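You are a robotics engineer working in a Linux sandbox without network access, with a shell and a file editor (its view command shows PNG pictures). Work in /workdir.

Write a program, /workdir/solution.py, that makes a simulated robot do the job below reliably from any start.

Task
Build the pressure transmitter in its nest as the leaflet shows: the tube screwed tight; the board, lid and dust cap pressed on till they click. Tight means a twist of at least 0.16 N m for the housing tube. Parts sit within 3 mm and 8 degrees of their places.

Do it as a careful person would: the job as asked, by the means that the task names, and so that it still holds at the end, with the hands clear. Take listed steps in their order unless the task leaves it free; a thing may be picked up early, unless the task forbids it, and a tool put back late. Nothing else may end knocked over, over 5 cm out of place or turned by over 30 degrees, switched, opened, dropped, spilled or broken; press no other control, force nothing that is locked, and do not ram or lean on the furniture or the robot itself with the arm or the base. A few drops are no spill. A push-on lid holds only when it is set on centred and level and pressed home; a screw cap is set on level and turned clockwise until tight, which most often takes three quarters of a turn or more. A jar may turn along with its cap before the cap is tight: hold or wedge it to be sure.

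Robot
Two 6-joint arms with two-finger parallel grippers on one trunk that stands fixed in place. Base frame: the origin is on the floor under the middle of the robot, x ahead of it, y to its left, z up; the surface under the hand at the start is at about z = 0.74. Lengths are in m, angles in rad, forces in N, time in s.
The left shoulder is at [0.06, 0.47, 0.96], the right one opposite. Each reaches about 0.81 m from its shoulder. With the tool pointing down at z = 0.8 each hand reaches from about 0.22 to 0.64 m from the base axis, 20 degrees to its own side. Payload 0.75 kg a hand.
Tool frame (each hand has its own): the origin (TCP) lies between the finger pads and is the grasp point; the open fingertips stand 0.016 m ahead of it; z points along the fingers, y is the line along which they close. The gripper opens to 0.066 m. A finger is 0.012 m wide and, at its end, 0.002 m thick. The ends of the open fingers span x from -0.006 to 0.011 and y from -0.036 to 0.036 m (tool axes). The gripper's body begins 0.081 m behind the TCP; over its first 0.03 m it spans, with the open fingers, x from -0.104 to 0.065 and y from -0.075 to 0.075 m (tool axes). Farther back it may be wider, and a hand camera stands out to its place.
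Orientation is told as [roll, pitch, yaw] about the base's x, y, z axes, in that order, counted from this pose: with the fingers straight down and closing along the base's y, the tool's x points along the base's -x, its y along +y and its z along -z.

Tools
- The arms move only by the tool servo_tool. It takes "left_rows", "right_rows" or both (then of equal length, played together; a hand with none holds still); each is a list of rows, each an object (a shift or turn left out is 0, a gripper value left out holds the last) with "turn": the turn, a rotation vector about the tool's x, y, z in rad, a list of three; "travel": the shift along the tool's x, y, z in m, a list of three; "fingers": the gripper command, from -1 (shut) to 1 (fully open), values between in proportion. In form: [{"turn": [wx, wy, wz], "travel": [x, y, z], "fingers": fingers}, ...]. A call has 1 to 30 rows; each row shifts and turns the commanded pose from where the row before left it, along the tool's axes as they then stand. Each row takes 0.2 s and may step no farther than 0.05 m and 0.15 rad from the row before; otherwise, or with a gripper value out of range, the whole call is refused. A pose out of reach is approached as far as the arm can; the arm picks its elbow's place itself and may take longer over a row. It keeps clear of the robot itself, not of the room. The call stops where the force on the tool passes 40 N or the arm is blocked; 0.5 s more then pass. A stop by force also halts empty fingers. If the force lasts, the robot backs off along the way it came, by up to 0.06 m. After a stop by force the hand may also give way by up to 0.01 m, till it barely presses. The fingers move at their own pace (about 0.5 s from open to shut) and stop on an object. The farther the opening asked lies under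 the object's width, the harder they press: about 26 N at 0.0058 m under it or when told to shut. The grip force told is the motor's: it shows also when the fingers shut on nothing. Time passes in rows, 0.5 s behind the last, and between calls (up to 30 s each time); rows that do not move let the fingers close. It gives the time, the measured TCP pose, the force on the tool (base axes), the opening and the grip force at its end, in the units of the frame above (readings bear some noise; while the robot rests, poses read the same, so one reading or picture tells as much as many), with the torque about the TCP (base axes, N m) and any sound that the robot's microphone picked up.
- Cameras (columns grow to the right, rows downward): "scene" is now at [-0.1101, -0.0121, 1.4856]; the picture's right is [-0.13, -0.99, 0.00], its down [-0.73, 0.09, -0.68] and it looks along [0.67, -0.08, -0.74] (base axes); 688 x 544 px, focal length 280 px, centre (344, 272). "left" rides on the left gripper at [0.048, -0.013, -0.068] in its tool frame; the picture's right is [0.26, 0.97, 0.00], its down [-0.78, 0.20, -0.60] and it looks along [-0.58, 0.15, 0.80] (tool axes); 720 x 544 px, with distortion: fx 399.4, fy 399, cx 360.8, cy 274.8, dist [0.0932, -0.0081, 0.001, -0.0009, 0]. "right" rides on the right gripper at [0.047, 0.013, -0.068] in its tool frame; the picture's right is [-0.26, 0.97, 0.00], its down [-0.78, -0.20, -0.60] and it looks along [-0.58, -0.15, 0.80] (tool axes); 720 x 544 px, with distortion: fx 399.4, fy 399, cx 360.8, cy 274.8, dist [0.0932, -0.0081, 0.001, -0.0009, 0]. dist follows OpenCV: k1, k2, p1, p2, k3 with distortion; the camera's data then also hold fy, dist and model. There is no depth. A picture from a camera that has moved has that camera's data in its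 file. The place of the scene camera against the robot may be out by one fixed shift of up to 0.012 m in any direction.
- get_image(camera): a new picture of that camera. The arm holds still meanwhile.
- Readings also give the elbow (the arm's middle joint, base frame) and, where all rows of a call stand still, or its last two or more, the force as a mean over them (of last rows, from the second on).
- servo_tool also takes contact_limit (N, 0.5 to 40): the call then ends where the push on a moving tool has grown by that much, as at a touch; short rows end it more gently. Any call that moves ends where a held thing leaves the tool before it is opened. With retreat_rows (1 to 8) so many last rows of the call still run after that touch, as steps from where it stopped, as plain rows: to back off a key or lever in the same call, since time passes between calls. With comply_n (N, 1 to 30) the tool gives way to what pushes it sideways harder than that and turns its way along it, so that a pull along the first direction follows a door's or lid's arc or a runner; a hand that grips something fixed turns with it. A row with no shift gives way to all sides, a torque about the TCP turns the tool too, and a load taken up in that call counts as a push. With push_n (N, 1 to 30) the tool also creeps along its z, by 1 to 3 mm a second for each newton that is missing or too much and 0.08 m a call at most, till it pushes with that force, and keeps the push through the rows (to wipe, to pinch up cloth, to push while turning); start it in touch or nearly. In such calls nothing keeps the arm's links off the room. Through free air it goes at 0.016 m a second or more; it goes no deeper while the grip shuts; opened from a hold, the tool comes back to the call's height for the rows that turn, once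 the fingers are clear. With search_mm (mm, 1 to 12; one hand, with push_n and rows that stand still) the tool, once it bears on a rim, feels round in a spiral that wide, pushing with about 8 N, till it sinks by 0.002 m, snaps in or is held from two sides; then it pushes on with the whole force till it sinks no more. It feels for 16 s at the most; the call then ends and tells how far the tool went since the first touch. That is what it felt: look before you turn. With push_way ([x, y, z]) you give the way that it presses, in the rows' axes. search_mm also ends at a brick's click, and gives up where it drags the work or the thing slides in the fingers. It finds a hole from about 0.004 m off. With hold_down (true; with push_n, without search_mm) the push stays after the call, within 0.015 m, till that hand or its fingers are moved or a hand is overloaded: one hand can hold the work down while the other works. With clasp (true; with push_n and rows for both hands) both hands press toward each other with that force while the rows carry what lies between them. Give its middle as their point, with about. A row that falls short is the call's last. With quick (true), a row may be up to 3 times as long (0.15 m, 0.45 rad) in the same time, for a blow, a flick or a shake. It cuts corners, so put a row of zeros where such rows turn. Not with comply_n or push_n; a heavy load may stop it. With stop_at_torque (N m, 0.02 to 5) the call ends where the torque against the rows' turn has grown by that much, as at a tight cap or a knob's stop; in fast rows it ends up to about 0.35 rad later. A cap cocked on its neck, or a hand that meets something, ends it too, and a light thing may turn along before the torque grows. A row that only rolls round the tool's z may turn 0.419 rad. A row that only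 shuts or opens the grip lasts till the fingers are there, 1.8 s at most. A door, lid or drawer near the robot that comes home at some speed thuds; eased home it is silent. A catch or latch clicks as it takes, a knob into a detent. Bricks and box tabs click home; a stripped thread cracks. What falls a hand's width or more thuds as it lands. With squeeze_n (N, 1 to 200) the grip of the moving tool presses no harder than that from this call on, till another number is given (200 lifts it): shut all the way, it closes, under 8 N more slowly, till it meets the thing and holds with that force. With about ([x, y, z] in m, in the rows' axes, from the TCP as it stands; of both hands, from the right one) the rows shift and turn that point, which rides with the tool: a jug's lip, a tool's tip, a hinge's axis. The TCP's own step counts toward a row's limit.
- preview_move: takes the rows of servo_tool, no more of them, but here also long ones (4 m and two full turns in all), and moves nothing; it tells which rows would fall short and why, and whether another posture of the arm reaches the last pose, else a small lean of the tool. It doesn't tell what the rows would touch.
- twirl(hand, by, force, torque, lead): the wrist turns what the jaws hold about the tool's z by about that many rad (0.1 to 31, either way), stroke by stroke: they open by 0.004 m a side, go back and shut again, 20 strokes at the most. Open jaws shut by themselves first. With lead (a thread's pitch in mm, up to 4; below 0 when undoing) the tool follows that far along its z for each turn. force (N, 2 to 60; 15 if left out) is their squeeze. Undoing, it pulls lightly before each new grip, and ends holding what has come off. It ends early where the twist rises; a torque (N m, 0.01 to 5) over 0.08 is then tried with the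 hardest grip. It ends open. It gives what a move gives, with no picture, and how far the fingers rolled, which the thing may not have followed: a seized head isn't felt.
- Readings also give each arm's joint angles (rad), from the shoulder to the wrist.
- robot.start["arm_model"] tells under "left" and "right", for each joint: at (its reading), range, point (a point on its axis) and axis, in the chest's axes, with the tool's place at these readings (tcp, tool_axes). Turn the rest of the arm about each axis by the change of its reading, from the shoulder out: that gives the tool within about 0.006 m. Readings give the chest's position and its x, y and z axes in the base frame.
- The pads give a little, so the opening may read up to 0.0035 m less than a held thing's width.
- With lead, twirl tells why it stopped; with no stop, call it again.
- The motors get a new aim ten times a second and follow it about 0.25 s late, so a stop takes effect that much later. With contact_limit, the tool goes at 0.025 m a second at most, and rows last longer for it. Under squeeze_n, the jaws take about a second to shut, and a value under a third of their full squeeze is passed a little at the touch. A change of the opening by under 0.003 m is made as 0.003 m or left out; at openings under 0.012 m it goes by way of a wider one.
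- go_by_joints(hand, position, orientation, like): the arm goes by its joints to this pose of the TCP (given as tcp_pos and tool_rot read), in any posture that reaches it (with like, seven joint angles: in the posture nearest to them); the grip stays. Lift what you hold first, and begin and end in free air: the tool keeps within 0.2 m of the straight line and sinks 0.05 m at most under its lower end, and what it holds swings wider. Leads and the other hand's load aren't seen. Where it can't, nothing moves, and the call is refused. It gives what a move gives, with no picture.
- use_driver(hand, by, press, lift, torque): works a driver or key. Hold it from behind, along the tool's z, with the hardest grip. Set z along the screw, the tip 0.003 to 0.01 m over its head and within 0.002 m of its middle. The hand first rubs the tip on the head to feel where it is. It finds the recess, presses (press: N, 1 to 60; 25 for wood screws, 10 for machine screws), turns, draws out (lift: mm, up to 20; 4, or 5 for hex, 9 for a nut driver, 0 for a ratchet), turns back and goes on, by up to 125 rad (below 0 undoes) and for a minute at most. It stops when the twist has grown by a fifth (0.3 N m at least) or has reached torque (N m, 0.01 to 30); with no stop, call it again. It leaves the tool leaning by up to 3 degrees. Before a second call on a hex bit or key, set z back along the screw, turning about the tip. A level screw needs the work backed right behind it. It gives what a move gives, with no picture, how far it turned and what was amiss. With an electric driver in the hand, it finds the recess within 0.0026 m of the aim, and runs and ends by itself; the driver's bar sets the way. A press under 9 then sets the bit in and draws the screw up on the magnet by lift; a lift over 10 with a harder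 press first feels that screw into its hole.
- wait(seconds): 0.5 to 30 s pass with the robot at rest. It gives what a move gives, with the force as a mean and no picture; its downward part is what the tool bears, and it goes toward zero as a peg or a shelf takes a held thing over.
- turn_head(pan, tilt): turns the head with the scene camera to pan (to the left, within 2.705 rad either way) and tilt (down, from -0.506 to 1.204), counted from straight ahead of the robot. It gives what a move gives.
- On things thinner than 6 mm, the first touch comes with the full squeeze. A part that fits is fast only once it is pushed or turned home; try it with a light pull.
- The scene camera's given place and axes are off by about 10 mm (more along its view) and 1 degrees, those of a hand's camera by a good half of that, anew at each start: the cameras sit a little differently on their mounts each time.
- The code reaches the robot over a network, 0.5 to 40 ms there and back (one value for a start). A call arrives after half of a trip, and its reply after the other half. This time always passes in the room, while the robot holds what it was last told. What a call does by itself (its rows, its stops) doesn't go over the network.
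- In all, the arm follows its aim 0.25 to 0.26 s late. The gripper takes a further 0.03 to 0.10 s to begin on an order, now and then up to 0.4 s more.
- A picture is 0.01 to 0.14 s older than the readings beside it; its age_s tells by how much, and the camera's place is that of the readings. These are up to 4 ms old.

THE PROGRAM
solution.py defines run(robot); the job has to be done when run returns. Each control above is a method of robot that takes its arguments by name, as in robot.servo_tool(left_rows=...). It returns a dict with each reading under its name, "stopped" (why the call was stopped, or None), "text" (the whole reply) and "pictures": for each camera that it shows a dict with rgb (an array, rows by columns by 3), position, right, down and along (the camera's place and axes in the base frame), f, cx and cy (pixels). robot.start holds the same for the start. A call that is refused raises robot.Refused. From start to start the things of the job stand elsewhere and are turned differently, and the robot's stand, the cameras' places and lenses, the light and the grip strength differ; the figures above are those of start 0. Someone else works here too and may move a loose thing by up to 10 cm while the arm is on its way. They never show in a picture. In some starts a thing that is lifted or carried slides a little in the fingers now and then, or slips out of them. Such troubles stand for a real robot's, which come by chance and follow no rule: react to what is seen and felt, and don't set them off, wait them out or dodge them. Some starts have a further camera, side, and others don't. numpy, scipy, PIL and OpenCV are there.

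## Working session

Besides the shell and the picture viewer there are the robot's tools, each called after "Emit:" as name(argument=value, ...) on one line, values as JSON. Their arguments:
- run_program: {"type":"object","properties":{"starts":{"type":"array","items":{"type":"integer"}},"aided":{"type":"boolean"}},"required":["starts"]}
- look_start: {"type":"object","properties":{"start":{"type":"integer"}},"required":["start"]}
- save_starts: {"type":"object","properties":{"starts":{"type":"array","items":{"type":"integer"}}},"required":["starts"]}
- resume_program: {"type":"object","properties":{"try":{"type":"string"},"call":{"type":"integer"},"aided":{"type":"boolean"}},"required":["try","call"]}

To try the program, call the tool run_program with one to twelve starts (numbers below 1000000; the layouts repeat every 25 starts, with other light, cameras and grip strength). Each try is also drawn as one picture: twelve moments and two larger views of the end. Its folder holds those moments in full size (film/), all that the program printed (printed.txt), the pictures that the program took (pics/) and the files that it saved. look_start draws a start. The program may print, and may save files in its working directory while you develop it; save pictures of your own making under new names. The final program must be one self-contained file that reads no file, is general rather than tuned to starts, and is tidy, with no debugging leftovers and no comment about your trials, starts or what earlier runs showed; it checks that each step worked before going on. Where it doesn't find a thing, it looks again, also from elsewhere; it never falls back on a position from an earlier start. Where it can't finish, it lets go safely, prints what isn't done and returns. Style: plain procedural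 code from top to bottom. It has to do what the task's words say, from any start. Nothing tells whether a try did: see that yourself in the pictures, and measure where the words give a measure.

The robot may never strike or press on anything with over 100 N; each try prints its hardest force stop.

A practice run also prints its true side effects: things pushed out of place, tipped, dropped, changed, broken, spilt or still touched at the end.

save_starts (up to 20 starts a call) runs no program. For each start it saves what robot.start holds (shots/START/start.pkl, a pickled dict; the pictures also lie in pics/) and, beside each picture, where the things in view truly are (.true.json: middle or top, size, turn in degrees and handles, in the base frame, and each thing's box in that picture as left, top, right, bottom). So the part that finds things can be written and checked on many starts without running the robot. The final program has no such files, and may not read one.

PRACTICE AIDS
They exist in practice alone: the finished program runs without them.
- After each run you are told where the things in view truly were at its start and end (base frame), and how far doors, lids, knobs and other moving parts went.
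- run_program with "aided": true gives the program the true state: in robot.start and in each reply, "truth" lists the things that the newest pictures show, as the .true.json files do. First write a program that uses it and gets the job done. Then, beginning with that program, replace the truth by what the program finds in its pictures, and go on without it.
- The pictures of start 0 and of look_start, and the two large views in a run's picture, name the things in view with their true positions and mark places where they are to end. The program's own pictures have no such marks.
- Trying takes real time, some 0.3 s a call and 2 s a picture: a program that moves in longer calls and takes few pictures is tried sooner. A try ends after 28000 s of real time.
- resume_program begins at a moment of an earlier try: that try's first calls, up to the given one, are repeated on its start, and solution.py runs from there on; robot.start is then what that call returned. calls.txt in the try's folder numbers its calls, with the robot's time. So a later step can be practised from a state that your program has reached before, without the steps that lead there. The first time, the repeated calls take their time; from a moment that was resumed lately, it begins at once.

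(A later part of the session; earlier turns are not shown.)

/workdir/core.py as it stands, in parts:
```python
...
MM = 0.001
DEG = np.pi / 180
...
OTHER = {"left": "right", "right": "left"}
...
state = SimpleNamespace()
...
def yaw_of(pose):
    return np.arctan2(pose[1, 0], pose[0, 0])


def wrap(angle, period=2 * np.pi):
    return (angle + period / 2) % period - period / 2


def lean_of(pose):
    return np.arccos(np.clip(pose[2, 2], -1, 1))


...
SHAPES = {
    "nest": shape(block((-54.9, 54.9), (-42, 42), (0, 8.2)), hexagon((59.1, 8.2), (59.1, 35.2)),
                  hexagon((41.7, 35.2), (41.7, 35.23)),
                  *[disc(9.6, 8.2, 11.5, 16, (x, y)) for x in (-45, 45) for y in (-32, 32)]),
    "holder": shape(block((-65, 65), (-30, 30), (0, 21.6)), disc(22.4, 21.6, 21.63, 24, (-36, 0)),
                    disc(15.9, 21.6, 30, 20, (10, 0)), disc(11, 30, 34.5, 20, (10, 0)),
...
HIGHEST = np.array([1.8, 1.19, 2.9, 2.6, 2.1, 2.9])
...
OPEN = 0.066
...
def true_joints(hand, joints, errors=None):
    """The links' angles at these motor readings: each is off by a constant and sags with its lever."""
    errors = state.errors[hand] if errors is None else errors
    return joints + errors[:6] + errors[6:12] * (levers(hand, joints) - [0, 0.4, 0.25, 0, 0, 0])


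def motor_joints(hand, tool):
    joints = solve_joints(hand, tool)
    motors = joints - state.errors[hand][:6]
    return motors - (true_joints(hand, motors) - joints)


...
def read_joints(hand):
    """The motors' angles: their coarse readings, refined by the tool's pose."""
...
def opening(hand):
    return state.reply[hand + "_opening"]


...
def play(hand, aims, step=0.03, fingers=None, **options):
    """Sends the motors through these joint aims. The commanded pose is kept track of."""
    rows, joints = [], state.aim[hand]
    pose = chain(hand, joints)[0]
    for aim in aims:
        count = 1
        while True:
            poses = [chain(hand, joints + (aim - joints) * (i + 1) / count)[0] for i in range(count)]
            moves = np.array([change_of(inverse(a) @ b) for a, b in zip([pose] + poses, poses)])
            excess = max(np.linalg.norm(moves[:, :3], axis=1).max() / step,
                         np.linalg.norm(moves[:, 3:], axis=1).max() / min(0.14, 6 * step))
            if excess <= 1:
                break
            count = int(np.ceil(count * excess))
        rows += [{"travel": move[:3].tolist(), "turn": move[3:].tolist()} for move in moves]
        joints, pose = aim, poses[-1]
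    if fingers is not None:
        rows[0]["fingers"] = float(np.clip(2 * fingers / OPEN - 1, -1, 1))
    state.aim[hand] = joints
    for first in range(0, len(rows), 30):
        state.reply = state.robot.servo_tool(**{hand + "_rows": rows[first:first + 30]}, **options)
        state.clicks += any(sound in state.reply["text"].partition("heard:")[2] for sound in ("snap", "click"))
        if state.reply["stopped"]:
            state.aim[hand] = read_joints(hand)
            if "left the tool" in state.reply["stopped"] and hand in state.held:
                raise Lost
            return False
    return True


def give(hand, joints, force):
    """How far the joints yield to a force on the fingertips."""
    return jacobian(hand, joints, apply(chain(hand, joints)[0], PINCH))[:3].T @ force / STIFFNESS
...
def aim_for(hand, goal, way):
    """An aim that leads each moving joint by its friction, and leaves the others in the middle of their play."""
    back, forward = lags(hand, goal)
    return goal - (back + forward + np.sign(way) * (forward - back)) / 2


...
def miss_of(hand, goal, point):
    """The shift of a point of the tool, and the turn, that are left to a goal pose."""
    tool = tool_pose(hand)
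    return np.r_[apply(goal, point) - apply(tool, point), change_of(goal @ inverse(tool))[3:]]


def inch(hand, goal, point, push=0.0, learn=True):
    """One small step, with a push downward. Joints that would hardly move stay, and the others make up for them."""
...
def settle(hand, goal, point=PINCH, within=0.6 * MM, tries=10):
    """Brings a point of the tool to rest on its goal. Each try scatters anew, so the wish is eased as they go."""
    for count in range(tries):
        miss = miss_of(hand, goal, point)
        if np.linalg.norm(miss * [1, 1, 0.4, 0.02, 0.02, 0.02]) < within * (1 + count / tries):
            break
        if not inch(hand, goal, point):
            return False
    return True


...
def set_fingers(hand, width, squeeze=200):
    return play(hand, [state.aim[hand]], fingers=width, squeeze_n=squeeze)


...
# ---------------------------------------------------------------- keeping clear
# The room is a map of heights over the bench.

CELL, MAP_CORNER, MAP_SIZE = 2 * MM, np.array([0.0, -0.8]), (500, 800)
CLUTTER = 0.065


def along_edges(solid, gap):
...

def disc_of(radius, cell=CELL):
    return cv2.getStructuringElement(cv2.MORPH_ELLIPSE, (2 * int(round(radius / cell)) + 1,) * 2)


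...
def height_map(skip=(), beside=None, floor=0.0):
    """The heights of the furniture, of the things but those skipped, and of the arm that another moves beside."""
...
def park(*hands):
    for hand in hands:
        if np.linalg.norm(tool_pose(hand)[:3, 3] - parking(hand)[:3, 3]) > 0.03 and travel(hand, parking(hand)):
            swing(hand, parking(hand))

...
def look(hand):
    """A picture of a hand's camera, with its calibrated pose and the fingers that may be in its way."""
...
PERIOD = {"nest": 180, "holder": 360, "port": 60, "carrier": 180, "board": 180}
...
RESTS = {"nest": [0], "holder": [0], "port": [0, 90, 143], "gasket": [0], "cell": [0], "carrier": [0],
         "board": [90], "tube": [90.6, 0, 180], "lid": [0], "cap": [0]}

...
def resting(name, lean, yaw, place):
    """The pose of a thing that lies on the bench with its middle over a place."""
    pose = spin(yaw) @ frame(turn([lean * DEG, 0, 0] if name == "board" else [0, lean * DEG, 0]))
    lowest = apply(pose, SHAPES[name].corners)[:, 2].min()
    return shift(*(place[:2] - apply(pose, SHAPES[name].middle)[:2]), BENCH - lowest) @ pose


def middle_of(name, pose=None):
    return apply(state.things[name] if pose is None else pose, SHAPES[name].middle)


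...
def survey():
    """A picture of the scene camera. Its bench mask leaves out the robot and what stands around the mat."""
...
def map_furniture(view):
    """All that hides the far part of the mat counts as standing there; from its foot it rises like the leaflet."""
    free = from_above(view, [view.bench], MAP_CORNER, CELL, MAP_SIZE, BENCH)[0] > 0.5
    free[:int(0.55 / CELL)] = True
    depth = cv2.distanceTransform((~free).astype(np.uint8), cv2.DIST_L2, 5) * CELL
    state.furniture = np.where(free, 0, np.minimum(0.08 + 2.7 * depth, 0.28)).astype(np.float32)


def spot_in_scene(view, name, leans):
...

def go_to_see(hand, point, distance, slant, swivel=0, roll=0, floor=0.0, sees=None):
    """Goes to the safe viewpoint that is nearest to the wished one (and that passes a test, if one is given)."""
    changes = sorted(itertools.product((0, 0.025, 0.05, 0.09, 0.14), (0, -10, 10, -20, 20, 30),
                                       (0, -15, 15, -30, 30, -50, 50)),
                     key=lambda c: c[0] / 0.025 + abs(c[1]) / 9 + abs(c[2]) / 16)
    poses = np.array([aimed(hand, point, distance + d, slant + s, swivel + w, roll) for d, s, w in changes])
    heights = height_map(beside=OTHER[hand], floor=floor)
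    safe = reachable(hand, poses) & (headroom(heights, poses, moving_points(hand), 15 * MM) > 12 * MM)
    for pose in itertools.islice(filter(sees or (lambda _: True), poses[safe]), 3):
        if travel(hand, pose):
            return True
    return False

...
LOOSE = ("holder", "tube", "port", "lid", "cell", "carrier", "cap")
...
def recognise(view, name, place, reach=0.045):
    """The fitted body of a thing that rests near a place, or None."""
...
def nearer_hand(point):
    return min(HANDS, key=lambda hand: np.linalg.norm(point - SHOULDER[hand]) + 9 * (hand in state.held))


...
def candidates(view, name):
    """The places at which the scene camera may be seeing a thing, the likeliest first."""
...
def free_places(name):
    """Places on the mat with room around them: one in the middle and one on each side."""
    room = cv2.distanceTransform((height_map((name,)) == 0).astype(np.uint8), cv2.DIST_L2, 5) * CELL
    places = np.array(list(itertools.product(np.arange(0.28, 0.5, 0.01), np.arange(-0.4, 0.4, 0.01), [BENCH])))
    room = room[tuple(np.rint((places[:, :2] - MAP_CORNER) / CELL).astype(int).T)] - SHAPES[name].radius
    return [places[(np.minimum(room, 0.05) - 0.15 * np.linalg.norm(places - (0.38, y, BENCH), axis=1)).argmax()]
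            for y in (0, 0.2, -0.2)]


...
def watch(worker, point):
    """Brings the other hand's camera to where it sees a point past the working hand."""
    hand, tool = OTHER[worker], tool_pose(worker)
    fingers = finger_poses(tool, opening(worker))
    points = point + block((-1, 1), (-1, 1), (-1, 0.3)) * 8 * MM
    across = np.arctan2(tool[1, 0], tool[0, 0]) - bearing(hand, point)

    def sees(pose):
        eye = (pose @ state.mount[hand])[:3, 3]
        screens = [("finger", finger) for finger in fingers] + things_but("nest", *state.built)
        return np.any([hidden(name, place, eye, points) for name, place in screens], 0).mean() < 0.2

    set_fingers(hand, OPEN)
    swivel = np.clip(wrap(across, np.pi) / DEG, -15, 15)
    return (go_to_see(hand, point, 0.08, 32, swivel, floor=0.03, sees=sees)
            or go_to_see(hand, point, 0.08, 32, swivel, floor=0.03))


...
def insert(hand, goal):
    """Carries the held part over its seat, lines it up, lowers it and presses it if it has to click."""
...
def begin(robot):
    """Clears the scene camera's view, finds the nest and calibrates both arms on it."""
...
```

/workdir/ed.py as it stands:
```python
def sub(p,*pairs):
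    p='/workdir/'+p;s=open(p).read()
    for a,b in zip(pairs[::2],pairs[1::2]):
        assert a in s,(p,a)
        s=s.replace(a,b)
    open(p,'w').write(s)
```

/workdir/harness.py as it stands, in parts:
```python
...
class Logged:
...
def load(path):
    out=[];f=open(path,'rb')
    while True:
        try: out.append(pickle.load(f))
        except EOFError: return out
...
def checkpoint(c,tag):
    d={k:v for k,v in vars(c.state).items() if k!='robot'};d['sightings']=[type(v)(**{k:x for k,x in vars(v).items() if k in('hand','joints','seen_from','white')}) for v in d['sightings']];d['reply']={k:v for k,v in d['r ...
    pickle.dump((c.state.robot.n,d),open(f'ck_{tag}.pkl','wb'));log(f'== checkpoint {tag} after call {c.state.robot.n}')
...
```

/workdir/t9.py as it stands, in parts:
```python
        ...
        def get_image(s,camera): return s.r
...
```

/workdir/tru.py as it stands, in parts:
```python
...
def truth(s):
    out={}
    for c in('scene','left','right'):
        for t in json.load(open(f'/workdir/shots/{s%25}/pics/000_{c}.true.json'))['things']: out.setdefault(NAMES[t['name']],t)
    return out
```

View /workdir/v/a.png

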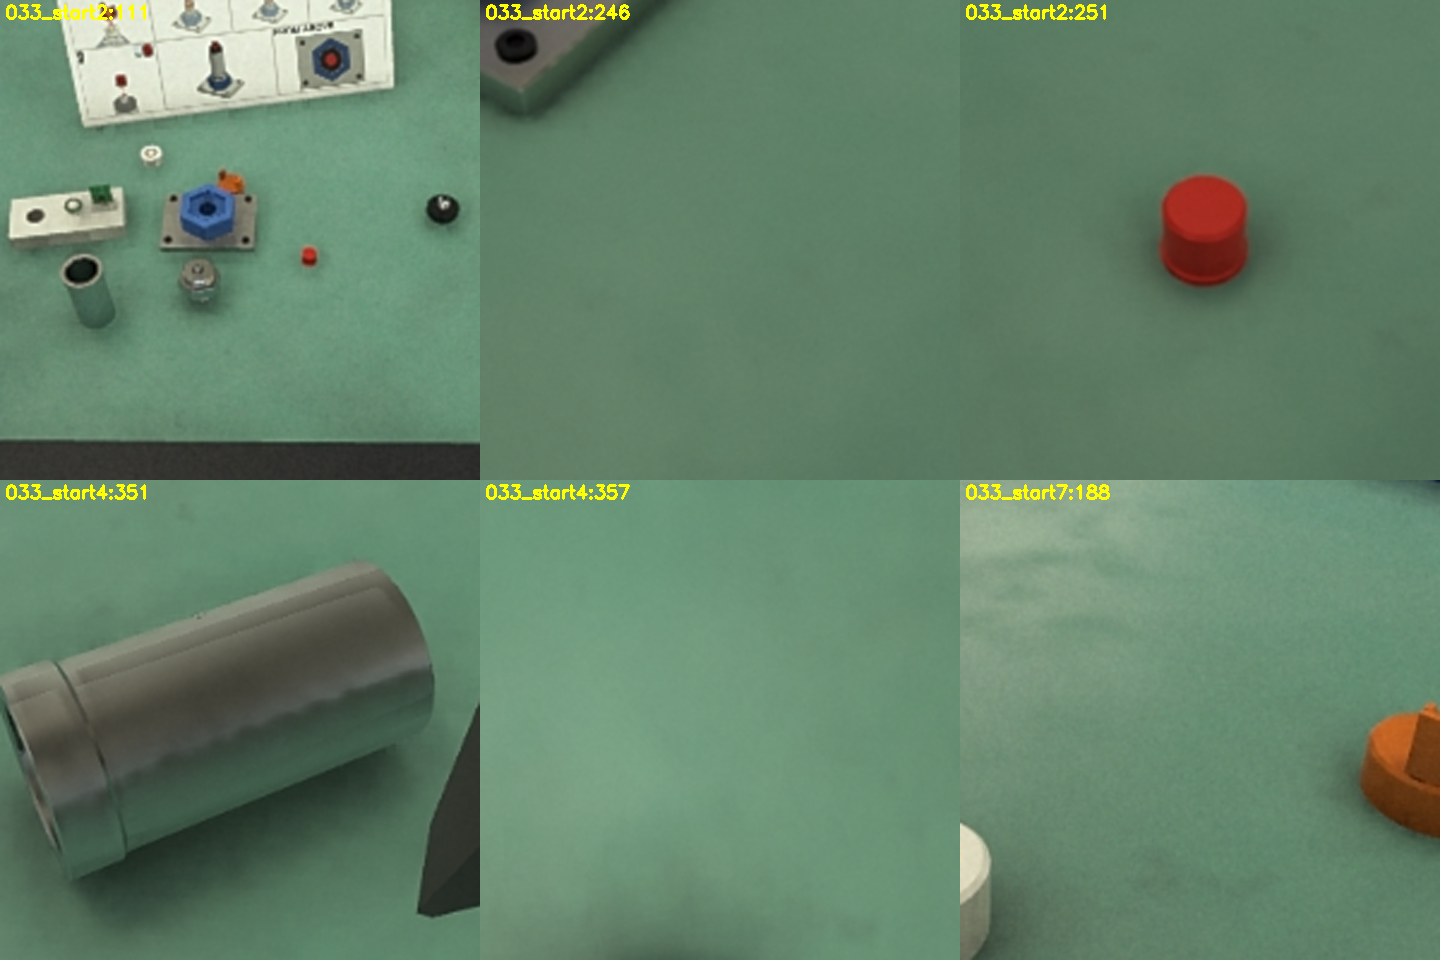

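```bash
cd /workdir && python3 - <<'EOF'
from ed import sub
sub('src/30_arm.py',
'''    motors = joints - state.errors[hand][:6]
    return motors - (true_joints(hand, motors) - joints)
''','''    motors = joints - state.errors[hand][:6]
    return np.clip(motors - (true_joints(hand, motors) - joints), -3, HIGHEST + 0.03)
''',
'''    state.aim[hand] = joints
    for first in range(0, len(rows), 30):''','''    state.aim[hand], way = joints, joints - state.aim[hand]
    for first in range(0, len(rows), 30):''',
'''                raise Lost
            return False
    return True
''','''                raise Lost
            return False
        if "out of reach" in state.reply["text"]:
            state.aim[hand] = aim_for(hand, read_joints(hand), way)
            return False
    return True
''',
'''        if not inch(hand, goal, point):
            return False
    return True
''','''        if not inch(hand, goal, point):
            return False
    return np.linalg.norm(miss_of(hand, goal, point)[:3]) < 4 * MM
''')
sub('src/45_colour.py',
'''    state.furniture = np.where(free, 0, np.minimum(0.08 + 2.7 * depth, 0.28)).astype(np.float32)
''','''    state.furniture = np.where(free, 0, np.minimum(0.08 + 2.7 * depth, 0.28)).astype(np.float32)
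    state.furniture[:int(PLATE_FRONT / CELL)] = PLATE_HEIGHT
''','"tube": [90.6, 0, 180]','"tube": [90.6]',
'''    heights = height_map(beside=OTHER[hand], floor=floor)
    safe = reachable''','''    heights = height_map(beside=OTHER[hand], floor=floor)
    if opening(hand) < OPEN - 3 * MM:
        set_fingers(hand, OPEN)
    safe = reachable''')
sub('src/35_room.py','CLUTTER = 0.065\n','CLUTTER = 0.065\nPLATE_FRONT, PLATE_HEIGHT = 0.174, 0.1\n',
'''def disc_of(''','''def height_at(heights, places):
    cells = np.clip(np.rint((places[..., :2] - MAP_CORNER) / CELL).astype(int), 0, np.array(MAP_SIZE) - 1)
    return heights[cells[..., 0], cells[..., 1]]


def disc_of(''',
'The room is a map of heights over the bench.','The room is a map of heights over the bench. It includes the plate on which the arms stand.')
sub('src/82_insert.py','    set_fingers(hand, OPEN)\n    swivel','    swivel','        set_fingers(hand, OPEN)\n        go_to_see','        go_to_see')
sub('src/70_plan.py','room[tuple(np.rint((places[:, :2] - MAP_CORNER) / CELL).astype(int).T)] - SHAPES','height_at(room, places) - SHAPES')
EOF
python3 build.py
cat > collect.py <<'EOF'
import sys; sys.path.insert(0,'/workdir')
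import core as c, harness as H, numpy as np, pickle, traceback
from core import *
def slim(v): return {k:x for k,x in vars(v).items() if k in('rgb','pose','focal','centre','dist','fingers','hand','tool','width')}
def run(robot):
    r=H.Logged(robot);r.keep0=r.keep;c.begin(r);r.get_image(camera='scene');out=[]
    T={H.NAMES.get(k):t for k,t in r.truth.items()};sv=survey();H.checkpoint(c,'begin')
    for name in LOOSE:
        cand=candidates(sv,name)
        if cand: state.things[name]=cand[0]
        H.log(name,[(middle_of(name,p)*1000).round().tolist() for p in cand],T.get(name,{}).get('centre'))
    for name in sorted(LOOSE,key=lambda n:-T[n]['centre'][1] if n in T else 0):
        if name not in T: H.log('no truth',name);continue
        point=np.array(T[name]['centre'])+np.r_[np.random.default_rng().normal(size=2)*0.008+[0.005,0],0];hand=nearer_hand(point);park(OTHER[hand])
        for wish in ((0.09,0,0),(0.09,-10,40),(0.09,10,-40))[:3 if name in('port','tube') else 1]:
            if go_to_see(hand,point,*wish,floor=CLUTTER):
                v=look(hand);out.append((name,point,slim(v),{H.NAMES.get(k):t for k,t in r.truth.items()}))
    pickle.dump((slim(sv),out),open('views.pkl','wb'));H.log('END')
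EOF
cp collect.py solution.py
```

```text
(no output)
```

Emit:
run_program(starts=[25,26,27,28,29,30,31], aided=true)

```text
start 25: the program ran to its end; ended at 131 s after 73 calls; force stops 0; side effects: none; picture: runs/037_start25/film.png
truly, at the start (base frame, m): pressure port middle [0.354, 0.103, 0.766], turned 108.0 degrees; sealing gasket middle [0.497, 0.217, 0.772], turned -84.0 degrees; measuring cell middle [0.35, 0.226, 0.747], turned -161.0 degrees; board carrier middle [0.388, -0.038, 0.752], turned 143.0 degrees; circuit board middle [0.501, 0.182, 0.781], turned -84.0 degrees; housing tube middle [0.398, -0.266, 0.761], turned 33.0 degrees; connector lid middle [0.479, -0.174, 0.754], turned -147.0 degrees; dust cap middle [0.555, -0.16, 0.748], turned -34.0 degrees; parts holder middle [0.496, 0.227, 0.757], turned -84.0 degrees; transmitter leaflet middle [0.748, -0.083, 0.873], turned -85.0 degrees
truly, at the end (base frame, m): pressure port middle [0.354, 0.103, 0.766], turned 108.0 degrees; measuring cell middle [0.35, 0.226, 0.747], turned -161.0 degrees; board carrier middle [0.388, -0.038, 0.752], turned 143.0 degrees; circuit board middle [0.501, 0.182, 0.781], turned -84.0 degrees; housing tube middle [0.398, -0.266, 0.761], turned 33.0 degrees; connector lid middle [0.479, -0.174, 0.754], turned -147.0 degrees; dust cap middle [0.555, -0.16, 0.748], turned -34.0 degrees; parts holder middle [0.496, 0.227, 0.757], turned -84.0 degrees; transmitter leaflet middle [0.748, -0.083, 0.873], turned -85.0 degrees

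start 26: the program ran to its end; ended at 128 s after 71 calls; force stops 0; side effects: none; picture: runs/037_start26/film.png
truly, at the start (base frame, m): pressure port middle [0.543, 0.083, 0.766], turned -62.0 degrees; sealing gasket middle [0.438, 0.134, 0.772], turned -91.0 degrees; measuring cell middle [0.451, 0.256, 0.747], turned -76.0 degrees; board carrier middle [0.513, -0.044, 0.752], turned 55.0 degrees; circuit board middle [0.438, 0.099, 0.781], turned -91.0 degrees; housing tube middle [0.414, -0.259, 0.761], turned -66.0 degrees; connector lid middle [0.445, -0.16, 0.754], turned 113.0 degrees; dust cap middle [0.515, -0.115, 0.748], turned 138.0 degrees; parts holder middle [0.438, 0.144, 0.757], turned -91.0 degrees; transmitter leaflet middle [0.712, -0.106, 0.873], turned -88.0 degrees
truly, at the end (base frame, m): pressure port middle [0.571, 0.031, 0.76], turned 124.0 degrees; sealing gasket middle [0.438, 0.134, 0.772], turned -91.0 degrees; measuring cell middle [0.451, 0.256, 0.747], turned -76.0 degrees; board carrier middle [0.513, -0.044, 0.752], turned 55.0 degrees; circuit board middle [0.438, 0.099, 0.781], turned -91.0 degrees; housing tube middle [0.414, -0.259, 0.761], turned -66.0 degrees; connector lid middle [0.445, -0.16, 0.754], turned 113.0 degrees; dust cap middle [0.515, -0.115, 0.748], turned 138.0 degrees; parts holder middle [0.438, 0.144, 0.757], turned -91.0 degrees; transmitter leaflet middle [0.712, -0.106, 0.873], turned -88.0 degrees

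start 27: the program ran to its end; ended at 128 s after 71 calls; force stops 0; side effects: none; picture: runs/037_start27/film.png
truly, at the start (base frame, m): pressure port middle [0.399, 0.102, 0.766], turned 15.0 degrees; sealing gasket middle [0.501, 0.256, 0.772], turned -81.0 degrees; measuring cell middle [0.607, 0.18, 0.747], turned -77.0 degrees; board carrier middle [0.558, 0.077, 0.752], turned 55.0 degrees; circuit board middle [0.507, 0.221, 0.781], turned -81.0 degrees; housing tube middle [0.565, -0.004, 0.761], turned -27.0 degrees; connector lid middle [0.518, -0.179, 0.754], turned 6.0 degrees; dust cap middle [0.447, -0.019, 0.748], turned -178.0 degrees; parts holder middle [0.5, 0.266, 0.757], turned -81.0 degrees
truly, at the end (base frame, m): pressure port middle [0.399, 0.102, 0.766], turned 15.0 degrees; measuring cell middle [0.607, 0.18, 0.747], turned -77.0 degrees; board carrier middle [0.558, 0.077, 0.752], turned 55.0 degrees; circuit board middle [0.507, 0.221, 0.781], turned -81.0 degrees; housing tube middle [0.565, -0.004, 0.761], turned -27.0 degrees; connector lid middle [0.518, -0.179, 0.754], turned 6.0 degrees; dust cap middle [0.447, -0.019, 0.748], turned -178.0 degrees; parts holder middle [0.5, 0.266, 0.757], turned -81.0 degrees; transmitter leaflet middle [0.799, 0.089, 0.873], turned -79.0 degrees

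start 28: the program ran to its end; ended at 130 s after 72 calls; force stops 0; side effects: none; picture: runs/037_start28/film.png
truly, at the start (base frame, m): pressure port middle [0.434, 0.228, 0.766], turned 107.0 degrees; sealing gasket middle [0.327, 0.066, 0.772], turned -106.0 degrees; measuring cell middle [0.476, -0.009, 0.747], turned 17.0 degrees; board carrier middle [0.577, 0.052, 0.752], turned -95.0 degrees; circuit board middle [0.318, 0.032, 0.781], turned -106.0 degrees; housing tube middle [0.547, -0.25, 0.761], turned 15.0 degrees; connector lid middle [0.384, -0.267, 0.754], turned -139.0 degrees; dust cap middle [0.446, -0.287, 0.748], turned -92.0 degrees; parts holder middle [0.33, 0.076, 0.757], turned -106.0 degrees
truly, at the end (base frame, m): pressure port middle [0.434, 0.228, 0.766], turned 107.0 degrees; sealing gasket middle [0.327, 0.066, 0.772], turned -106.0 degrees; measuring cell middle [0.476, -0.009, 0.747], turned 17.0 degrees; board carrier middle [0.577, 0.052, 0.752], turned -95.0 degrees; circuit board middle [0.318, 0.032, 0.781], turned -106.0 degrees; housing tube middle [0.547, -0.25, 0.761], turned 15.0 degrees; connector lid middle [0.384, -0.267, 0.754], turned -139.0 degrees; dust cap middle [0.446, -0.287, 0.748], turned -92.0 degrees; parts holder middle [0.33, 0.076, 0.757], turned -106.0 degrees; transmitter leaflet middle [0.753, -0.076, 0.873], turned -90.0 degrees

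start 29: the program ran to its end; ended at 125 s after 71 calls; force stops 0; side effects: none; picture: runs/037_start29/film.png
truly, at the start (base frame, m): pressure port middle [0.465, 0.31, 0.766], turned 5.0 degrees; sealing gasket middle [0.556, 0.259, 0.772], turned -84.0 degrees; measuring cell middle [0.65, 0.239, 0.747], turned 136.0 degrees; board carrier middle [0.558, 0.391, 0.752], turned -36.0 degrees; circuit board middle [0.559, 0.224, 0.781], turned -84.0 degrees; housing tube middle [0.474, 0.115, 0.761], turned -97.0 degrees; connector lid middle [0.375, -0.188, 0.754], turned 160.0 degrees; dust cap middle [0.607, -0.261, 0.748], turned -76.0 degrees; parts holder middle [0.555, 0.269, 0.757], turned -84.0 degrees
truly, at the end (base frame, m): pressure port middle [0.465, 0.31, 0.766], turned 5.0 degrees; measuring cell middle [0.65, 0.239, 0.747], turned 136.0 degrees; board carrier middle [0.558, 0.391, 0.752], turned -36.0 degrees; circuit board middle [0.559, 0.224, 0.781], turned -84.0 degrees; housing tube middle [0.474, 0.115, 0.761], turned -97.0 degrees; connector lid middle [0.375, -0.188, 0.754], turned 160.0 degrees; dust cap middle [0.607, -0.261, 0.748], turned -76.0 degrees; sensor cover middle [0.9, -0.44, 0.764], turned -93.0 degrees; parts holder middle [0.555, 0.269, 0.757], turned -84.0 degrees; parts bin middle [0.9, -0.47, 0.8], turned -91.0 degrees; sensor cover middle [0.9, -0.502, 0.764], turned -92.0 degrees

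start 30: the program ran to its end; ended at 129 s after 71 calls; force stops 0; side effects: none; picture: runs/037_start30/film.png
truly, at the start (base frame, m): pressure port middle [0.561, 0.115, 0.766], turned 52.0 degrees; measuring cell middle [0.506, 0.235, 0.747], turned -155.0 degrees; board carrier middle [0.522, 0.305, 0.752], turned 88.0 degrees; circuit board middle [0.356, 0.133, 0.781], turned -100.0 degrees; housing tube middle [0.43, -0.073, 0.761], turned -108.0 degrees; connector lid middle [0.542, -0.104, 0.754], turned -63.0 degrees; dust cap middle [0.523, -0.25, 0.748], turned -11.0 degrees; parts holder middle [0.364, 0.178, 0.757], turned -100.0 degrees; transmitter leaflet middle [0.757, 0.095, 0.873], turned -96.0 degrees
truly, at the end (base frame, m): pressure port middle [0.561, 0.115, 0.766], turned 52.0 degrees; measuring cell middle [0.506, 0.235, 0.747], turned -155.0 degrees; board carrier middle [0.522, 0.305, 0.752], turned 88.0 degrees; circuit board middle [0.356, 0.133, 0.781], turned -100.0 degrees; housing tube middle [0.43, -0.073, 0.761], turned -108.0 degrees; connector lid middle [0.542, -0.104, 0.754], turned -63.0 degrees; dust cap middle [0.523, -0.25, 0.748], turned -11.0 degrees; parts holder middle [0.364, 0.178, 0.757], turned -100.0 degrees; sensor cover middle [0.8, -0.44, 0.764], turned -93.0 degrees; parts bin middle [0.8, -0.47, 0.8], turned -91.0 degrees

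start 31: the program ran to its end; ended at 131 s after 71 calls; force stops 0; side effects: none; picture: runs/037_start31/film.png
truly, at the start (base frame, m): pressure port middle [0.464, 0.131, 0.766], turned -159.0 degrees; sealing gasket middle [0.492, 0.24, 0.772], turned -73.0 degrees; measuring cell middle [0.589, 0.249, 0.747], turned 109.0 degrees; board carrier middle [0.558, 0.123, 0.752], turned -140.0 degrees; circuit board middle [0.502, 0.207, 0.781], turned -73.0 degrees; housing tube middle [0.436, -0.182, 0.761], turned -147.0 degrees; connector lid middle [0.55, -0.008, 0.754], turned -133.0 degrees; dust cap middle [0.299, 0.032, 0.748], turned -71.0 degrees; parts holder middle [0.489, 0.25, 0.757], turned -73.0 degrees; transmitter leaflet middle [0.757, 0.043, 0.873], turned -98.0 degrees
truly, at the end (base frame, m): pressure port middle [0.464, 0.131, 0.766], turned -159.0 degrees; measuring cell middle [0.589, 0.249, 0.747], turned 109.0 degrees; board carrier middle [0.558, 0.123, 0.752], turned -140.0 degrees; circuit board middle [0.502, 0.207, 0.781], turned -73.0 degrees; housing tube middle [0.436, -0.182, 0.761], turned -147.0 degrees; connector lid middle [0.55, -0.008, 0.754], turned -133.0 degrees; dust cap middle [0.299, 0.032, 0.748], turned -71.0 degrees; parts holder middle [0.489, 0.25, 0.757], turned -73.0 degrees; transmitter leaflet middle [0.757, 0.043, 0.873], turned -98.0 degrees
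```

Emit:
run_program(starts=[32,33,34,35,36,37,38,39,45], aided=true)

```text
start 32: the program ran to its end; ended at 127 s after 71 calls; force stops 0; side effects: none; picture: runs/038_start32/film.png
truly, at the start (base frame, m): pressure port middle [0.615, 0.15, 0.766], turned -97.0 degrees; sealing gasket middle [0.428, 0.161, 0.772], turned -119.0 degrees; measuring cell middle [0.417, 0.324, 0.747], turned -4.0 degrees; board carrier middle [0.52, 0.343, 0.752], turned -170.0 degrees; circuit board middle [0.411, 0.13, 0.781], turned -119.0 degrees; housing tube middle [0.601, -0.031, 0.761], turned 73.0 degrees; connector lid middle [0.515, -0.127, 0.754], turned -12.0 degrees; dust cap middle [0.31, -0.178, 0.748], turned 73.0 degrees; parts holder middle [0.433, 0.169, 0.757], turned -119.0 degrees
truly, at the end (base frame, m): pressure port middle [0.615, 0.15, 0.766], turned -97.0 degrees; measuring cell middle [0.417, 0.324, 0.747], turned -4.0 degrees; board carrier middle [0.52, 0.343, 0.752], turned -170.0 degrees; circuit board middle [0.411, 0.13, 0.781], turned -119.0 degrees; housing tube middle [0.601, -0.031, 0.761], turned 73.0 degrees; connector lid middle [0.515, -0.127, 0.754], turned -12.0 degrees; dust cap middle [0.31, -0.178, 0.748], turned 73.0 degrees; parts holder middle [0.433, 0.169, 0.757], turned -119.0 degrees

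start 33: the program ran to its end; ended at 132 s after 71 calls; force stops 0; side effects: none; picture: runs/038_start33/film.png
truly, at the start (base frame, m): pressure port middle [0.251, 0.208, 0.764], turned 75.0 degrees; sealing gasket middle [0.379, 0.185, 0.772], turned -64.0 degrees; measuring cell middle [0.341, 0.02, 0.747], turned 51.0 degrees; board carrier middle [0.339, 0.33, 0.752], turned -67.0 degrees; circuit board middle [0.394, 0.153, 0.781], turned -64.0 degrees; housing tube middle [0.541, -0.104, 0.761], turned -55.0 degrees; connector lid middle [0.534, 0.01, 0.754], turned -133.0 degrees; dust cap middle [0.497, -0.198, 0.748], turned -172.0 degrees; parts holder middle [0.374, 0.194, 0.757], turned -64.0 degrees; transmitter leaflet middle [0.738, 0.064, 0.873], turned -81.0 degrees
truly, at the end (base frame, m): pressure port middle [0.251, 0.208, 0.764], turned 75.0 degrees; sealing gasket middle [0.379, 0.185, 0.772], turned -64.0 degrees; measuring cell middle [0.341, 0.02, 0.747], turned 51.0 degrees; board carrier middle [0.339, 0.33, 0.752], turned -67.0 degrees; circuit board middle [0.394, 0.153, 0.781], turned -64.0 degrees; housing tube middle [0.541, -0.104, 0.761], turned -55.0 degrees; connector lid middle [0.534, 0.01, 0.754], turned -133.0 degrees; dust cap middle [0.497, -0.198, 0.748], turned -172.0 degrees; parts holder middle [0.374, 0.194, 0.757], turned -64.0 degrees; transmitter leaflet middle [0.738, 0.064, 0.873], turned -81.0 degrees

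start 34: the program ran to its end; ended at 127 s after 71 calls; force stops 0; side effects: none; picture: runs/038_start34/film.png
truly, at the start (base frame, m): pressure port middle [0.336, 0.283, 0.766], turned -59.0 degrees; sealing gasket middle [0.568, 0.359, 0.772], turned -61.0 degrees; measuring cell middle [0.603, 0.215, 0.747], turned 21.0 degrees; board carrier middle [0.459, 0.285, 0.752], turned 70.0 degrees; circuit board middle [0.584, 0.328, 0.781], turned -61.0 degrees; housing tube middle [0.492, 0.098, 0.761], turned 76.0 degrees; connector lid middle [0.487, -0.058, 0.754], turned 129.0 degrees; dust cap middle [0.449, -0.116, 0.748], turned 134.0 degrees; parts holder middle [0.563, 0.368, 0.757], turned -61.0 degrees
truly, at the end (base frame, m): pressure port middle [0.336, 0.283, 0.766], turned -59.0 degrees; measuring cell middle [0.603, 0.215, 0.747], turned 21.0 degrees; board carrier middle [0.459, 0.285, 0.752], turned 70.0 degrees; circuit board middle [0.584, 0.328, 0.781], turned -61.0 degrees; housing tube middle [0.492, 0.098, 0.761], turned 76.0 degrees; connector lid middle [0.487, -0.058, 0.754], turned 129.0 degrees; dust cap middle [0.449, -0.116, 0.748], turned 134.0 degrees; parts holder middle [0.563, 0.368, 0.757], turned -61.0 degrees

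start 35: the program ran to its end; ended at 130 s after 71 calls; force stops 0; side effects: none; picture: runs/038_start35/film.png
truly, at the start (base frame, m): pressure port middle [0.56, 0.168, 0.766], turned -15.0 degrees; sealing gasket middle [0.471, 0.292, 0.772], turned -66.0 degrees; measuring cell middle [0.376, 0.083, 0.747], turned -26.0 degrees; board carrier middle [0.586, 0.069, 0.752], turned 56.0 degrees; circuit board middle [0.486, 0.26, 0.781], turned -66.0 degrees; housing tube middle [0.587, -0.164, 0.761], turned -130.0 degrees; connector lid middle [0.361, 0.144, 0.754], turned -175.0 degrees; dust cap middle [0.355, -0.178, 0.748], turned -100.0 degrees; parts holder middle [0.467, 0.301, 0.757], turned -66.0 degrees
truly, at the end (base frame, m): pressure port middle [0.56, 0.168, 0.766], turned -15.0 degrees; measuring cell middle [0.376, 0.083, 0.747], turned -26.0 degrees; board carrier middle [0.586, 0.069, 0.752], turned 56.0 degrees; circuit board middle [0.486, 0.26, 0.781], turned -66.0 degrees; housing tube middle [0.643, -0.126, 0.761], turned 132.0 degrees; connector lid middle [0.361, 0.144, 0.754], turned -175.0 degrees; dust cap middle [0.355, -0.178, 0.748], turned -100.0 degrees; parts holder middle [0.467, 0.301, 0.757], turned -66.0 degrees

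start 36: the program ran to its end; ended at 131 s after 71 calls; force stops 0; side effects: none; picture: runs/038_start36/film.png
truly, at the start (base frame, m): pressure port middle [0.565, 0.261, 0.766], turned 16.0 degrees; sealing gasket middle [0.351, 0.114, 0.772], turned -72.0 degrees; measuring cell middle [0.442, 0.204, 0.747], turned 30.0 degrees; board carrier middle [0.529, 0.104, 0.752], turned 68.0 degrees; circuit board middle [0.362, 0.081, 0.781], turned -72.0 degrees; housing tube middle [0.368, -0.139, 0.761], turned 114.0 degrees; connector lid middle [0.39, -0.034, 0.754], turned -28.0 degrees; dust cap middle [0.578, -0.101, 0.748], turned 148.0 degrees; parts holder middle [0.348, 0.124, 0.757], turned -72.0 degrees; transmitter leaflet middle [0.733, 0.124, 0.873], turned -86.0 degrees
truly, at the end (base frame, m): pressure port middle [0.565, 0.261, 0.766], turned 16.0 degrees; sealing gasket middle [0.351, 0.114, 0.772], turned -72.0 degrees; measuring cell middle [0.442, 0.204, 0.747], turned 30.0 degrees; board carrier middle [0.529, 0.104, 0.752], turned 68.0 degrees; circuit board middle [0.362, 0.081, 0.781], turned -72.0 degrees; housing tube middle [0.368, -0.139, 0.761], turned 114.0 degrees; connector lid middle [0.39, -0.034, 0.754], turned -28.0 degrees; dust cap middle [0.578, -0.101, 0.748], turned 148.0 degrees; parts holder middle [0.348, 0.124, 0.757], turned -72.0 degrees

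start 37: the program ran to its end; ended at 130 s after 72 calls; force stops 0; side effects: none; picture: runs/038_start37/film.png
truly, at the start (base frame, m): pressure port middle [0.417, 0.297, 0.766], turned -45.0 degrees; sealing gasket middle [0.317, 0.133, 0.772], turned -64.0 degrees; measuring cell middle [0.483, 0.113, 0.747], turned 26.0 degrees; board carrier middle [0.421, -0.19, 0.752], turned -162.0 degrees; circuit board middle [0.332, 0.101, 0.781], turned -64.0 degrees; housing tube middle [0.666, -0.276, 0.761], turned 104.0 degrees; connector lid middle [0.58, -0.286, 0.754], turned -162.0 degrees; dust cap middle [0.42, -0.354, 0.748], turned 93.0 degrees; parts holder middle [0.312, 0.142, 0.757], turned -64.0 degrees; transmitter leaflet middle [0.707, 0.034, 0.873], turned -106.0 degrees
truly, at the end (base frame, m): pressure port middle [0.417, 0.297, 0.766], turned -45.0 degrees; sealing gasket middle [0.317, 0.133, 0.772], turned -64.0 degrees; measuring cell middle [0.483, 0.113, 0.747], turned 26.0 degrees; board carrier middle [0.421, -0.19, 0.752], turned -162.0 degrees; circuit board middle [0.332, 0.101, 0.781], turned -64.0 degrees; housing tube middle [0.666, -0.276, 0.761], turned 104.0 degrees; connector lid middle [0.58, -0.286, 0.754], turned -162.0 degrees; dust cap middle [0.42, -0.354, 0.748], turned 93.0 degrees; parts holder middle [0.312, 0.142, 0.757], turned -64.0 degrees

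start 38: the program ran to its end; ended at 132 s after 71 calls; force stops 0; side effects: none; picture: runs/038_start38/film.png
truly, at the start (base frame, m): pressure port middle [0.463, -0.098, 0.766], turned 123.0 degrees; measuring cell middle [0.543, 0.109, 0.747], turned -2.0 degrees; board carrier middle [0.422, 0.131, 0.752], turned 180.0 degrees; circuit board middle [0.498, 0.198, 0.781], turned -113.0 degrees; housing tube middle [0.372, -0.063, 0.761], turned 108.0 degrees; connector lid middle [0.588, -0.16, 0.754], turned 118.0 degrees; dust cap middle [0.592, -0.021, 0.748], turned -72.0 degrees
truly, at the end (base frame, m): pressure port middle [0.463, -0.098, 0.766], turned 123.0 degrees; sealing gasket middle [0.512, 0.23, 0.772], turned -113.0 degrees; measuring cell middle [0.543, 0.109, 0.747], turned -2.0 degrees; board carrier middle [0.422, 0.131, 0.752], turned 180.0 degrees; circuit board middle [0.498, 0.198, 0.781], turned -113.0 degrees; housing tube middle [0.372, -0.063, 0.761], turned 108.0 degrees; connector lid middle [0.588, -0.16, 0.754], turned 118.0 degrees; dust cap middle [0.592, -0.021, 0.748], turned -72.0 degrees; transmitter leaflet middle [0.765, 0.013, 0.873], turned -97.0 degrees; parts holder middle [0.516, 0.24, 0.757], turned -113.0 degrees

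start 39: the program ran to its end; ended at 129 s after 71 calls; force stops 0; side effects: none; picture: runs/038_start39/film.png
truly, at the start (base frame, m): pressure port middle [0.397, 0.067, 0.766], turned -92.0 degrees; sealing gasket middle [0.372, 0.184, 0.772], turned -99.0 degrees; measuring cell middle [0.452, -0.026, 0.747], turned -76.0 degrees; board carrier middle [0.611, -0.026, 0.752], turned 113.0 degrees; circuit board middle [0.367, 0.149, 0.781], turned -99.0 degrees; housing tube middle [0.621, 0.072, 0.761], turned -22.0 degrees; connector lid middle [0.374, -0.143, 0.754], turned -95.0 degrees; dust cap middle [0.506, 0.178, 0.748], turned -68.0 degrees; parts holder middle [0.374, 0.194, 0.757], turned -99.0 degrees
truly, at the end (base frame, m): pressure port middle [0.397, 0.067, 0.766], turned -92.0 degrees; sealing gasket middle [0.372, 0.184, 0.772], turned -99.0 degrees; measuring cell middle [0.452, -0.026, 0.747], turned -76.0 degrees; board carrier middle [0.611, -0.026, 0.752], turned 113.0 degrees; circuit board middle [0.367, 0.149, 0.781], turned -99.0 degrees; housing tube middle [0.621, 0.072, 0.761], turned -22.0 degrees; connector lid middle [0.374, -0.143, 0.754], turned -95.0 degrees; dust cap middle [0.506, 0.178, 0.748], turned -68.0 degrees; parts holder middle [0.374, 0.194, 0.757], turned -99.0 degrees

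start 45: the program ran to its end; ended at 128 s after 71 calls; force stops 0; side effects: none; picture: runs/038_start45/film.png
truly, at the start (base frame, m): pressure port middle [0.485, 0.198, 0.76], turned 79.0 degrees; sealing gasket middle [0.575, 0.212, 0.772], turned -63.0 degrees; measuring cell middle [0.556, -0.085, 0.747], turned 99.0 degrees; board carrier middle [0.492, 0.098, 0.752], turned 154.0 degrees; circuit board middle [0.59, 0.18, 0.781], turned -63.0 degrees; housing tube middle [0.39, -0.008, 0.761], turned -146.0 degrees; connector lid middle [0.485, -0.12, 0.754], turned -60.0 degrees; dust cap middle [0.465, -0.178, 0.748], turned -88.0 degrees; transmitter leaflet middle [0.765, -0.095, 0.873], turned -91.0 degrees; parts holder middle [0.57, 0.221, 0.757], turned -63.0 degrees
truly, at the end (base frame, m): pressure port middle [0.485, 0.198, 0.76], turned 79.0 degrees; measuring cell middle [0.556, -0.085, 0.747], turned 99.0 degrees; board carrier middle [0.492, 0.098, 0.752], turned 154.0 degrees; circuit board middle [0.59, 0.18, 0.781], turned -63.0 degrees; housing tube middle [0.39, -0.008, 0.761], turned -146.0 degrees; connector lid middle [0.485, -0.12, 0.754], turned -60.0 degrees; dust cap middle [0.465, -0.178, 0.748], turned -88.0 degrees; transmitter leaflet middle [0.765, -0.095, 0.873], turned -91.0 degrees; parts holder middle [0.57, 0.221, 0.757], turned -63.0 degrees
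```

```bash
cd /workdir; ls runs/03[78]*/views.pkl | wc -l; python3 - <<'EOF'
import glob,re,numpy as np,ast
for f in sorted(glob.glob('runs/03[78]*/log.txt')):
    for l in open(f):
        m=re.match(r'(\w+) (\[.*\]) (\[[^\[]*\]|None)$',l.strip())
        if m and m[3]!='None':
            c=np.array(ast.literal_eval(m[2])).reshape(-1,3);t=np.array(ast.literal_eval(m[3]))*1000
            d=np.linalg.norm(c[:,:2]-t[:2],axis=1).round()
            if not len(d) or d[0]>25: print(f[5:16],m[1],d,c[:1],t)
        elif not l.startswith(('==','END')): print(f,l.strip()[:100])
EOF
```

```text
16
037_start29 port [ 28. 119. 199.] [[492. 316. 764.]] [465. 310. 766.]
037_start31 lid [625. 627.   8.] [[519. 616. 754.]] [550.  -8. 754.]
038_start32 port [273. 210.  18.] [[405. 325. 764.]] [615. 150. 766.]
038_start32 cell [288. 534. 263.] [[642. 145. 747.]] [417. 324. 747.]
038_start36 port [ 32. 145. 154.] [[588. 283. 764.]] [565. 261. 766.]
038_start45 lid [503. 739.   2.] [[ 537. -620.  754.]] [ 485. -120.  754.]
```

```bash
cd /workdir && cat > t11.py <<'EOF'
"""offline test of recognise on collected views: t11.py names [glob]"""
import os;os.environ['OPENBLAS_NUM_THREADS']='1'
import core as c, harness as H, numpy as np, pickle,sys,glob,time,cv2
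from core import *
cv2.setNumThreads(1)
def fat(d):
    v=SimpleNamespace(**d);v.image=cv2.GaussianBlur(v.rgb.astype(np.float32),(0,0),0.7);soft=cv2.GaussianBlur(v.image,(0,0),1.0)
    v.slopes=(cv2.Sobel(soft,-1,1,0)/8,cv2.Sobel(soft,-1,0,1)/8);return v
def cases(names,pattern='03[789]*'):
    for d in sorted(glob.glob(f'runs/{pattern}/views.pkl')):
        run=d.split('/')[1];n,st=pickle.load(open(f'runs/{run}/ck_begin.pkl','rb'));sv,out=pickle.load(open(d,'rb'))
        for k,(name,point,v,T) in enumerate(out):
            if name not in names: continue
            vars(state).update(st);state.things={'nest':st['things']['nest']}
            for o in LOOSE:
                if o!=name and o in T: state.things[o]=resting(o,T[o]['tilt'],(T[o]['yaw']-90*(o=='tube'))*DEG,np.array(T[o]['centre'])+[.006,0,0])
            yield run,k,name,point,fat(v),T[name]
if __name__=='__main__':
  for run,k,name,point,v,t in cases(sys.argv[1].split(','),*sys.argv[2:]):
    t0=time.time();b=recognise(v,name,point)
    if not b: print(run,k,name,'NONE',t['centre'],t['tilt']);continue
    p=b.pose;lean=np.degrees(lean_of(p));yaw=np.degrees(yaw_of(p) if lean<45 else np.arctan2(p[1,2],p[0,2]))
    d=(middle_of(name,p)-t['centre'])*1000;dy=wrap(yaw-t['yaw'],360 if lean>45 else PERIOD.get(name,1e-9))
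    bad=np.linalg.norm(d[:2])>20 or abs(lean-t['tilt'])>8 or (abs(dy)>8 and not(name=='port' and lean>45))
    print(run,k,name,'BAD' if bad else 'ok',d.round(),f"lean {lean:.0f}/{t['tilt']} dyaw {dy:.0f} sup {b.support:.2f}/{b.count} {time.time()-t0:.1f}s",getattr(b,'note',''),flush=True)
EOF
(python3 t11.py port > v/port.txt &  python3 t11.py tube,holder,lid,cell,carrier,cap > v/rest.txt; wait); cat v/port.txt | grep -v ' ok'; grep -c ' ok' v/port.txt; grep -v ' ok' v/rest.txt; grep -c ' ok' v/rest.txt; for n in port tube holder lid cell carrier cap; do echo $n $(cat v/port.txt v/rest.txt | grep " $n ok" | sed 's/.*sup \([0-9.]*\).*/\1/' | sort -n | head -8); done
```

```text
037_start25 2 port NONE [0.354, 0.103, 0.766] 0
037_start25 4 port NONE [0.354, 0.103, 0.766] 0
037_start26 2 port NONE [0.571, 0.031, 0.76] 90
037_start26 3 port NONE [0.571, 0.031, 0.76] 90
037_start26 4 port NONE [0.571, 0.031, 0.76] 90
037_start27 4 port NONE [0.399, 0.102, 0.766] 0
037_start28 0 port NONE [0.434, 0.228, 0.766] 0
037_start28 2 port NONE [0.434, 0.228, 0.766] 0
037_start29 3 port NONE [0.465, 0.31, 0.766] 0
037_start30 3 port NONE [0.561, 0.115, 0.766] 0
037_start30 4 port NONE [0.561, 0.115, 0.766] 0
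037_start30 5 port NONE [0.561, 0.115, 0.766] 0
037_start31 2 port NONE [0.464, 0.131, 0.766] 0
037_start31 4 port NONE [0.464, 0.131, 0.766] 0
038_start32 3 port BAD [16. -2. -2.] lean 143/0 dyaw 106 sup 0.52/287 2.5s 
038_start32 4 port BAD [16. -2. -2.] lean 143/0 dyaw 69 sup 0.51/290 2.4s 
038_start34 2 port NONE [0.336, 0.283, 0.766] 0
038_start34 4 port NONE [0.336, 0.283, 0.766] 0
038_start35 1 port NONE [0.56, 0.168, 0.766] 0
038_start35 2 port NONE [0.56, 0.168, 0.766] 0
038_start36 1 port NONE [0.565, 0.261, 0.766] 0
038_start37 0 port NONE [0.417, 0.297, 0.766] 0
038_start37 2 port NONE [0.417, 0.297, 0.766] 0
038_start38 7 port NONE [0.463, -0.098, 0.766] 0
038_start38 9 port NONE [0.463, -0.098, 0.766] 0
038_start39 5 port NONE [0.397, 0.067, 0.766] 0
038_start39 7 port NONE [0.397, 0.067, 0.766] 0
038_start45 1 port NONE [0.485, 0.198, 0.76] 90
20
038_start35 8 tube NONE [0.643, -0.126, 0.761] 91
038_start35 9 tube NONE [0.643, -0.126, 0.761] 91
126
port 0.64 0.72 0.75 0.76 0.76 0.79 0.79 0.79
tube 0.46 0.57 0.61 0.62 0.66 0.66 0.67 0.69
holder 0.83 0.83 0.84 0.85 0.86 0.86 0.86 0.87
lid 0.80 0.95 0.96 0.97 0.97 0.97 0.97 0.97
cell 0.98 0.98 0.99 0.99 0.99 0.99 0.99 0.99
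carrier 0.81 0.82 0.84 0.85 0.85 0.87 0.87 0.87
cap 0.95 0.96 0.98 0.98 0.98 0.98 0.98 0.98
```

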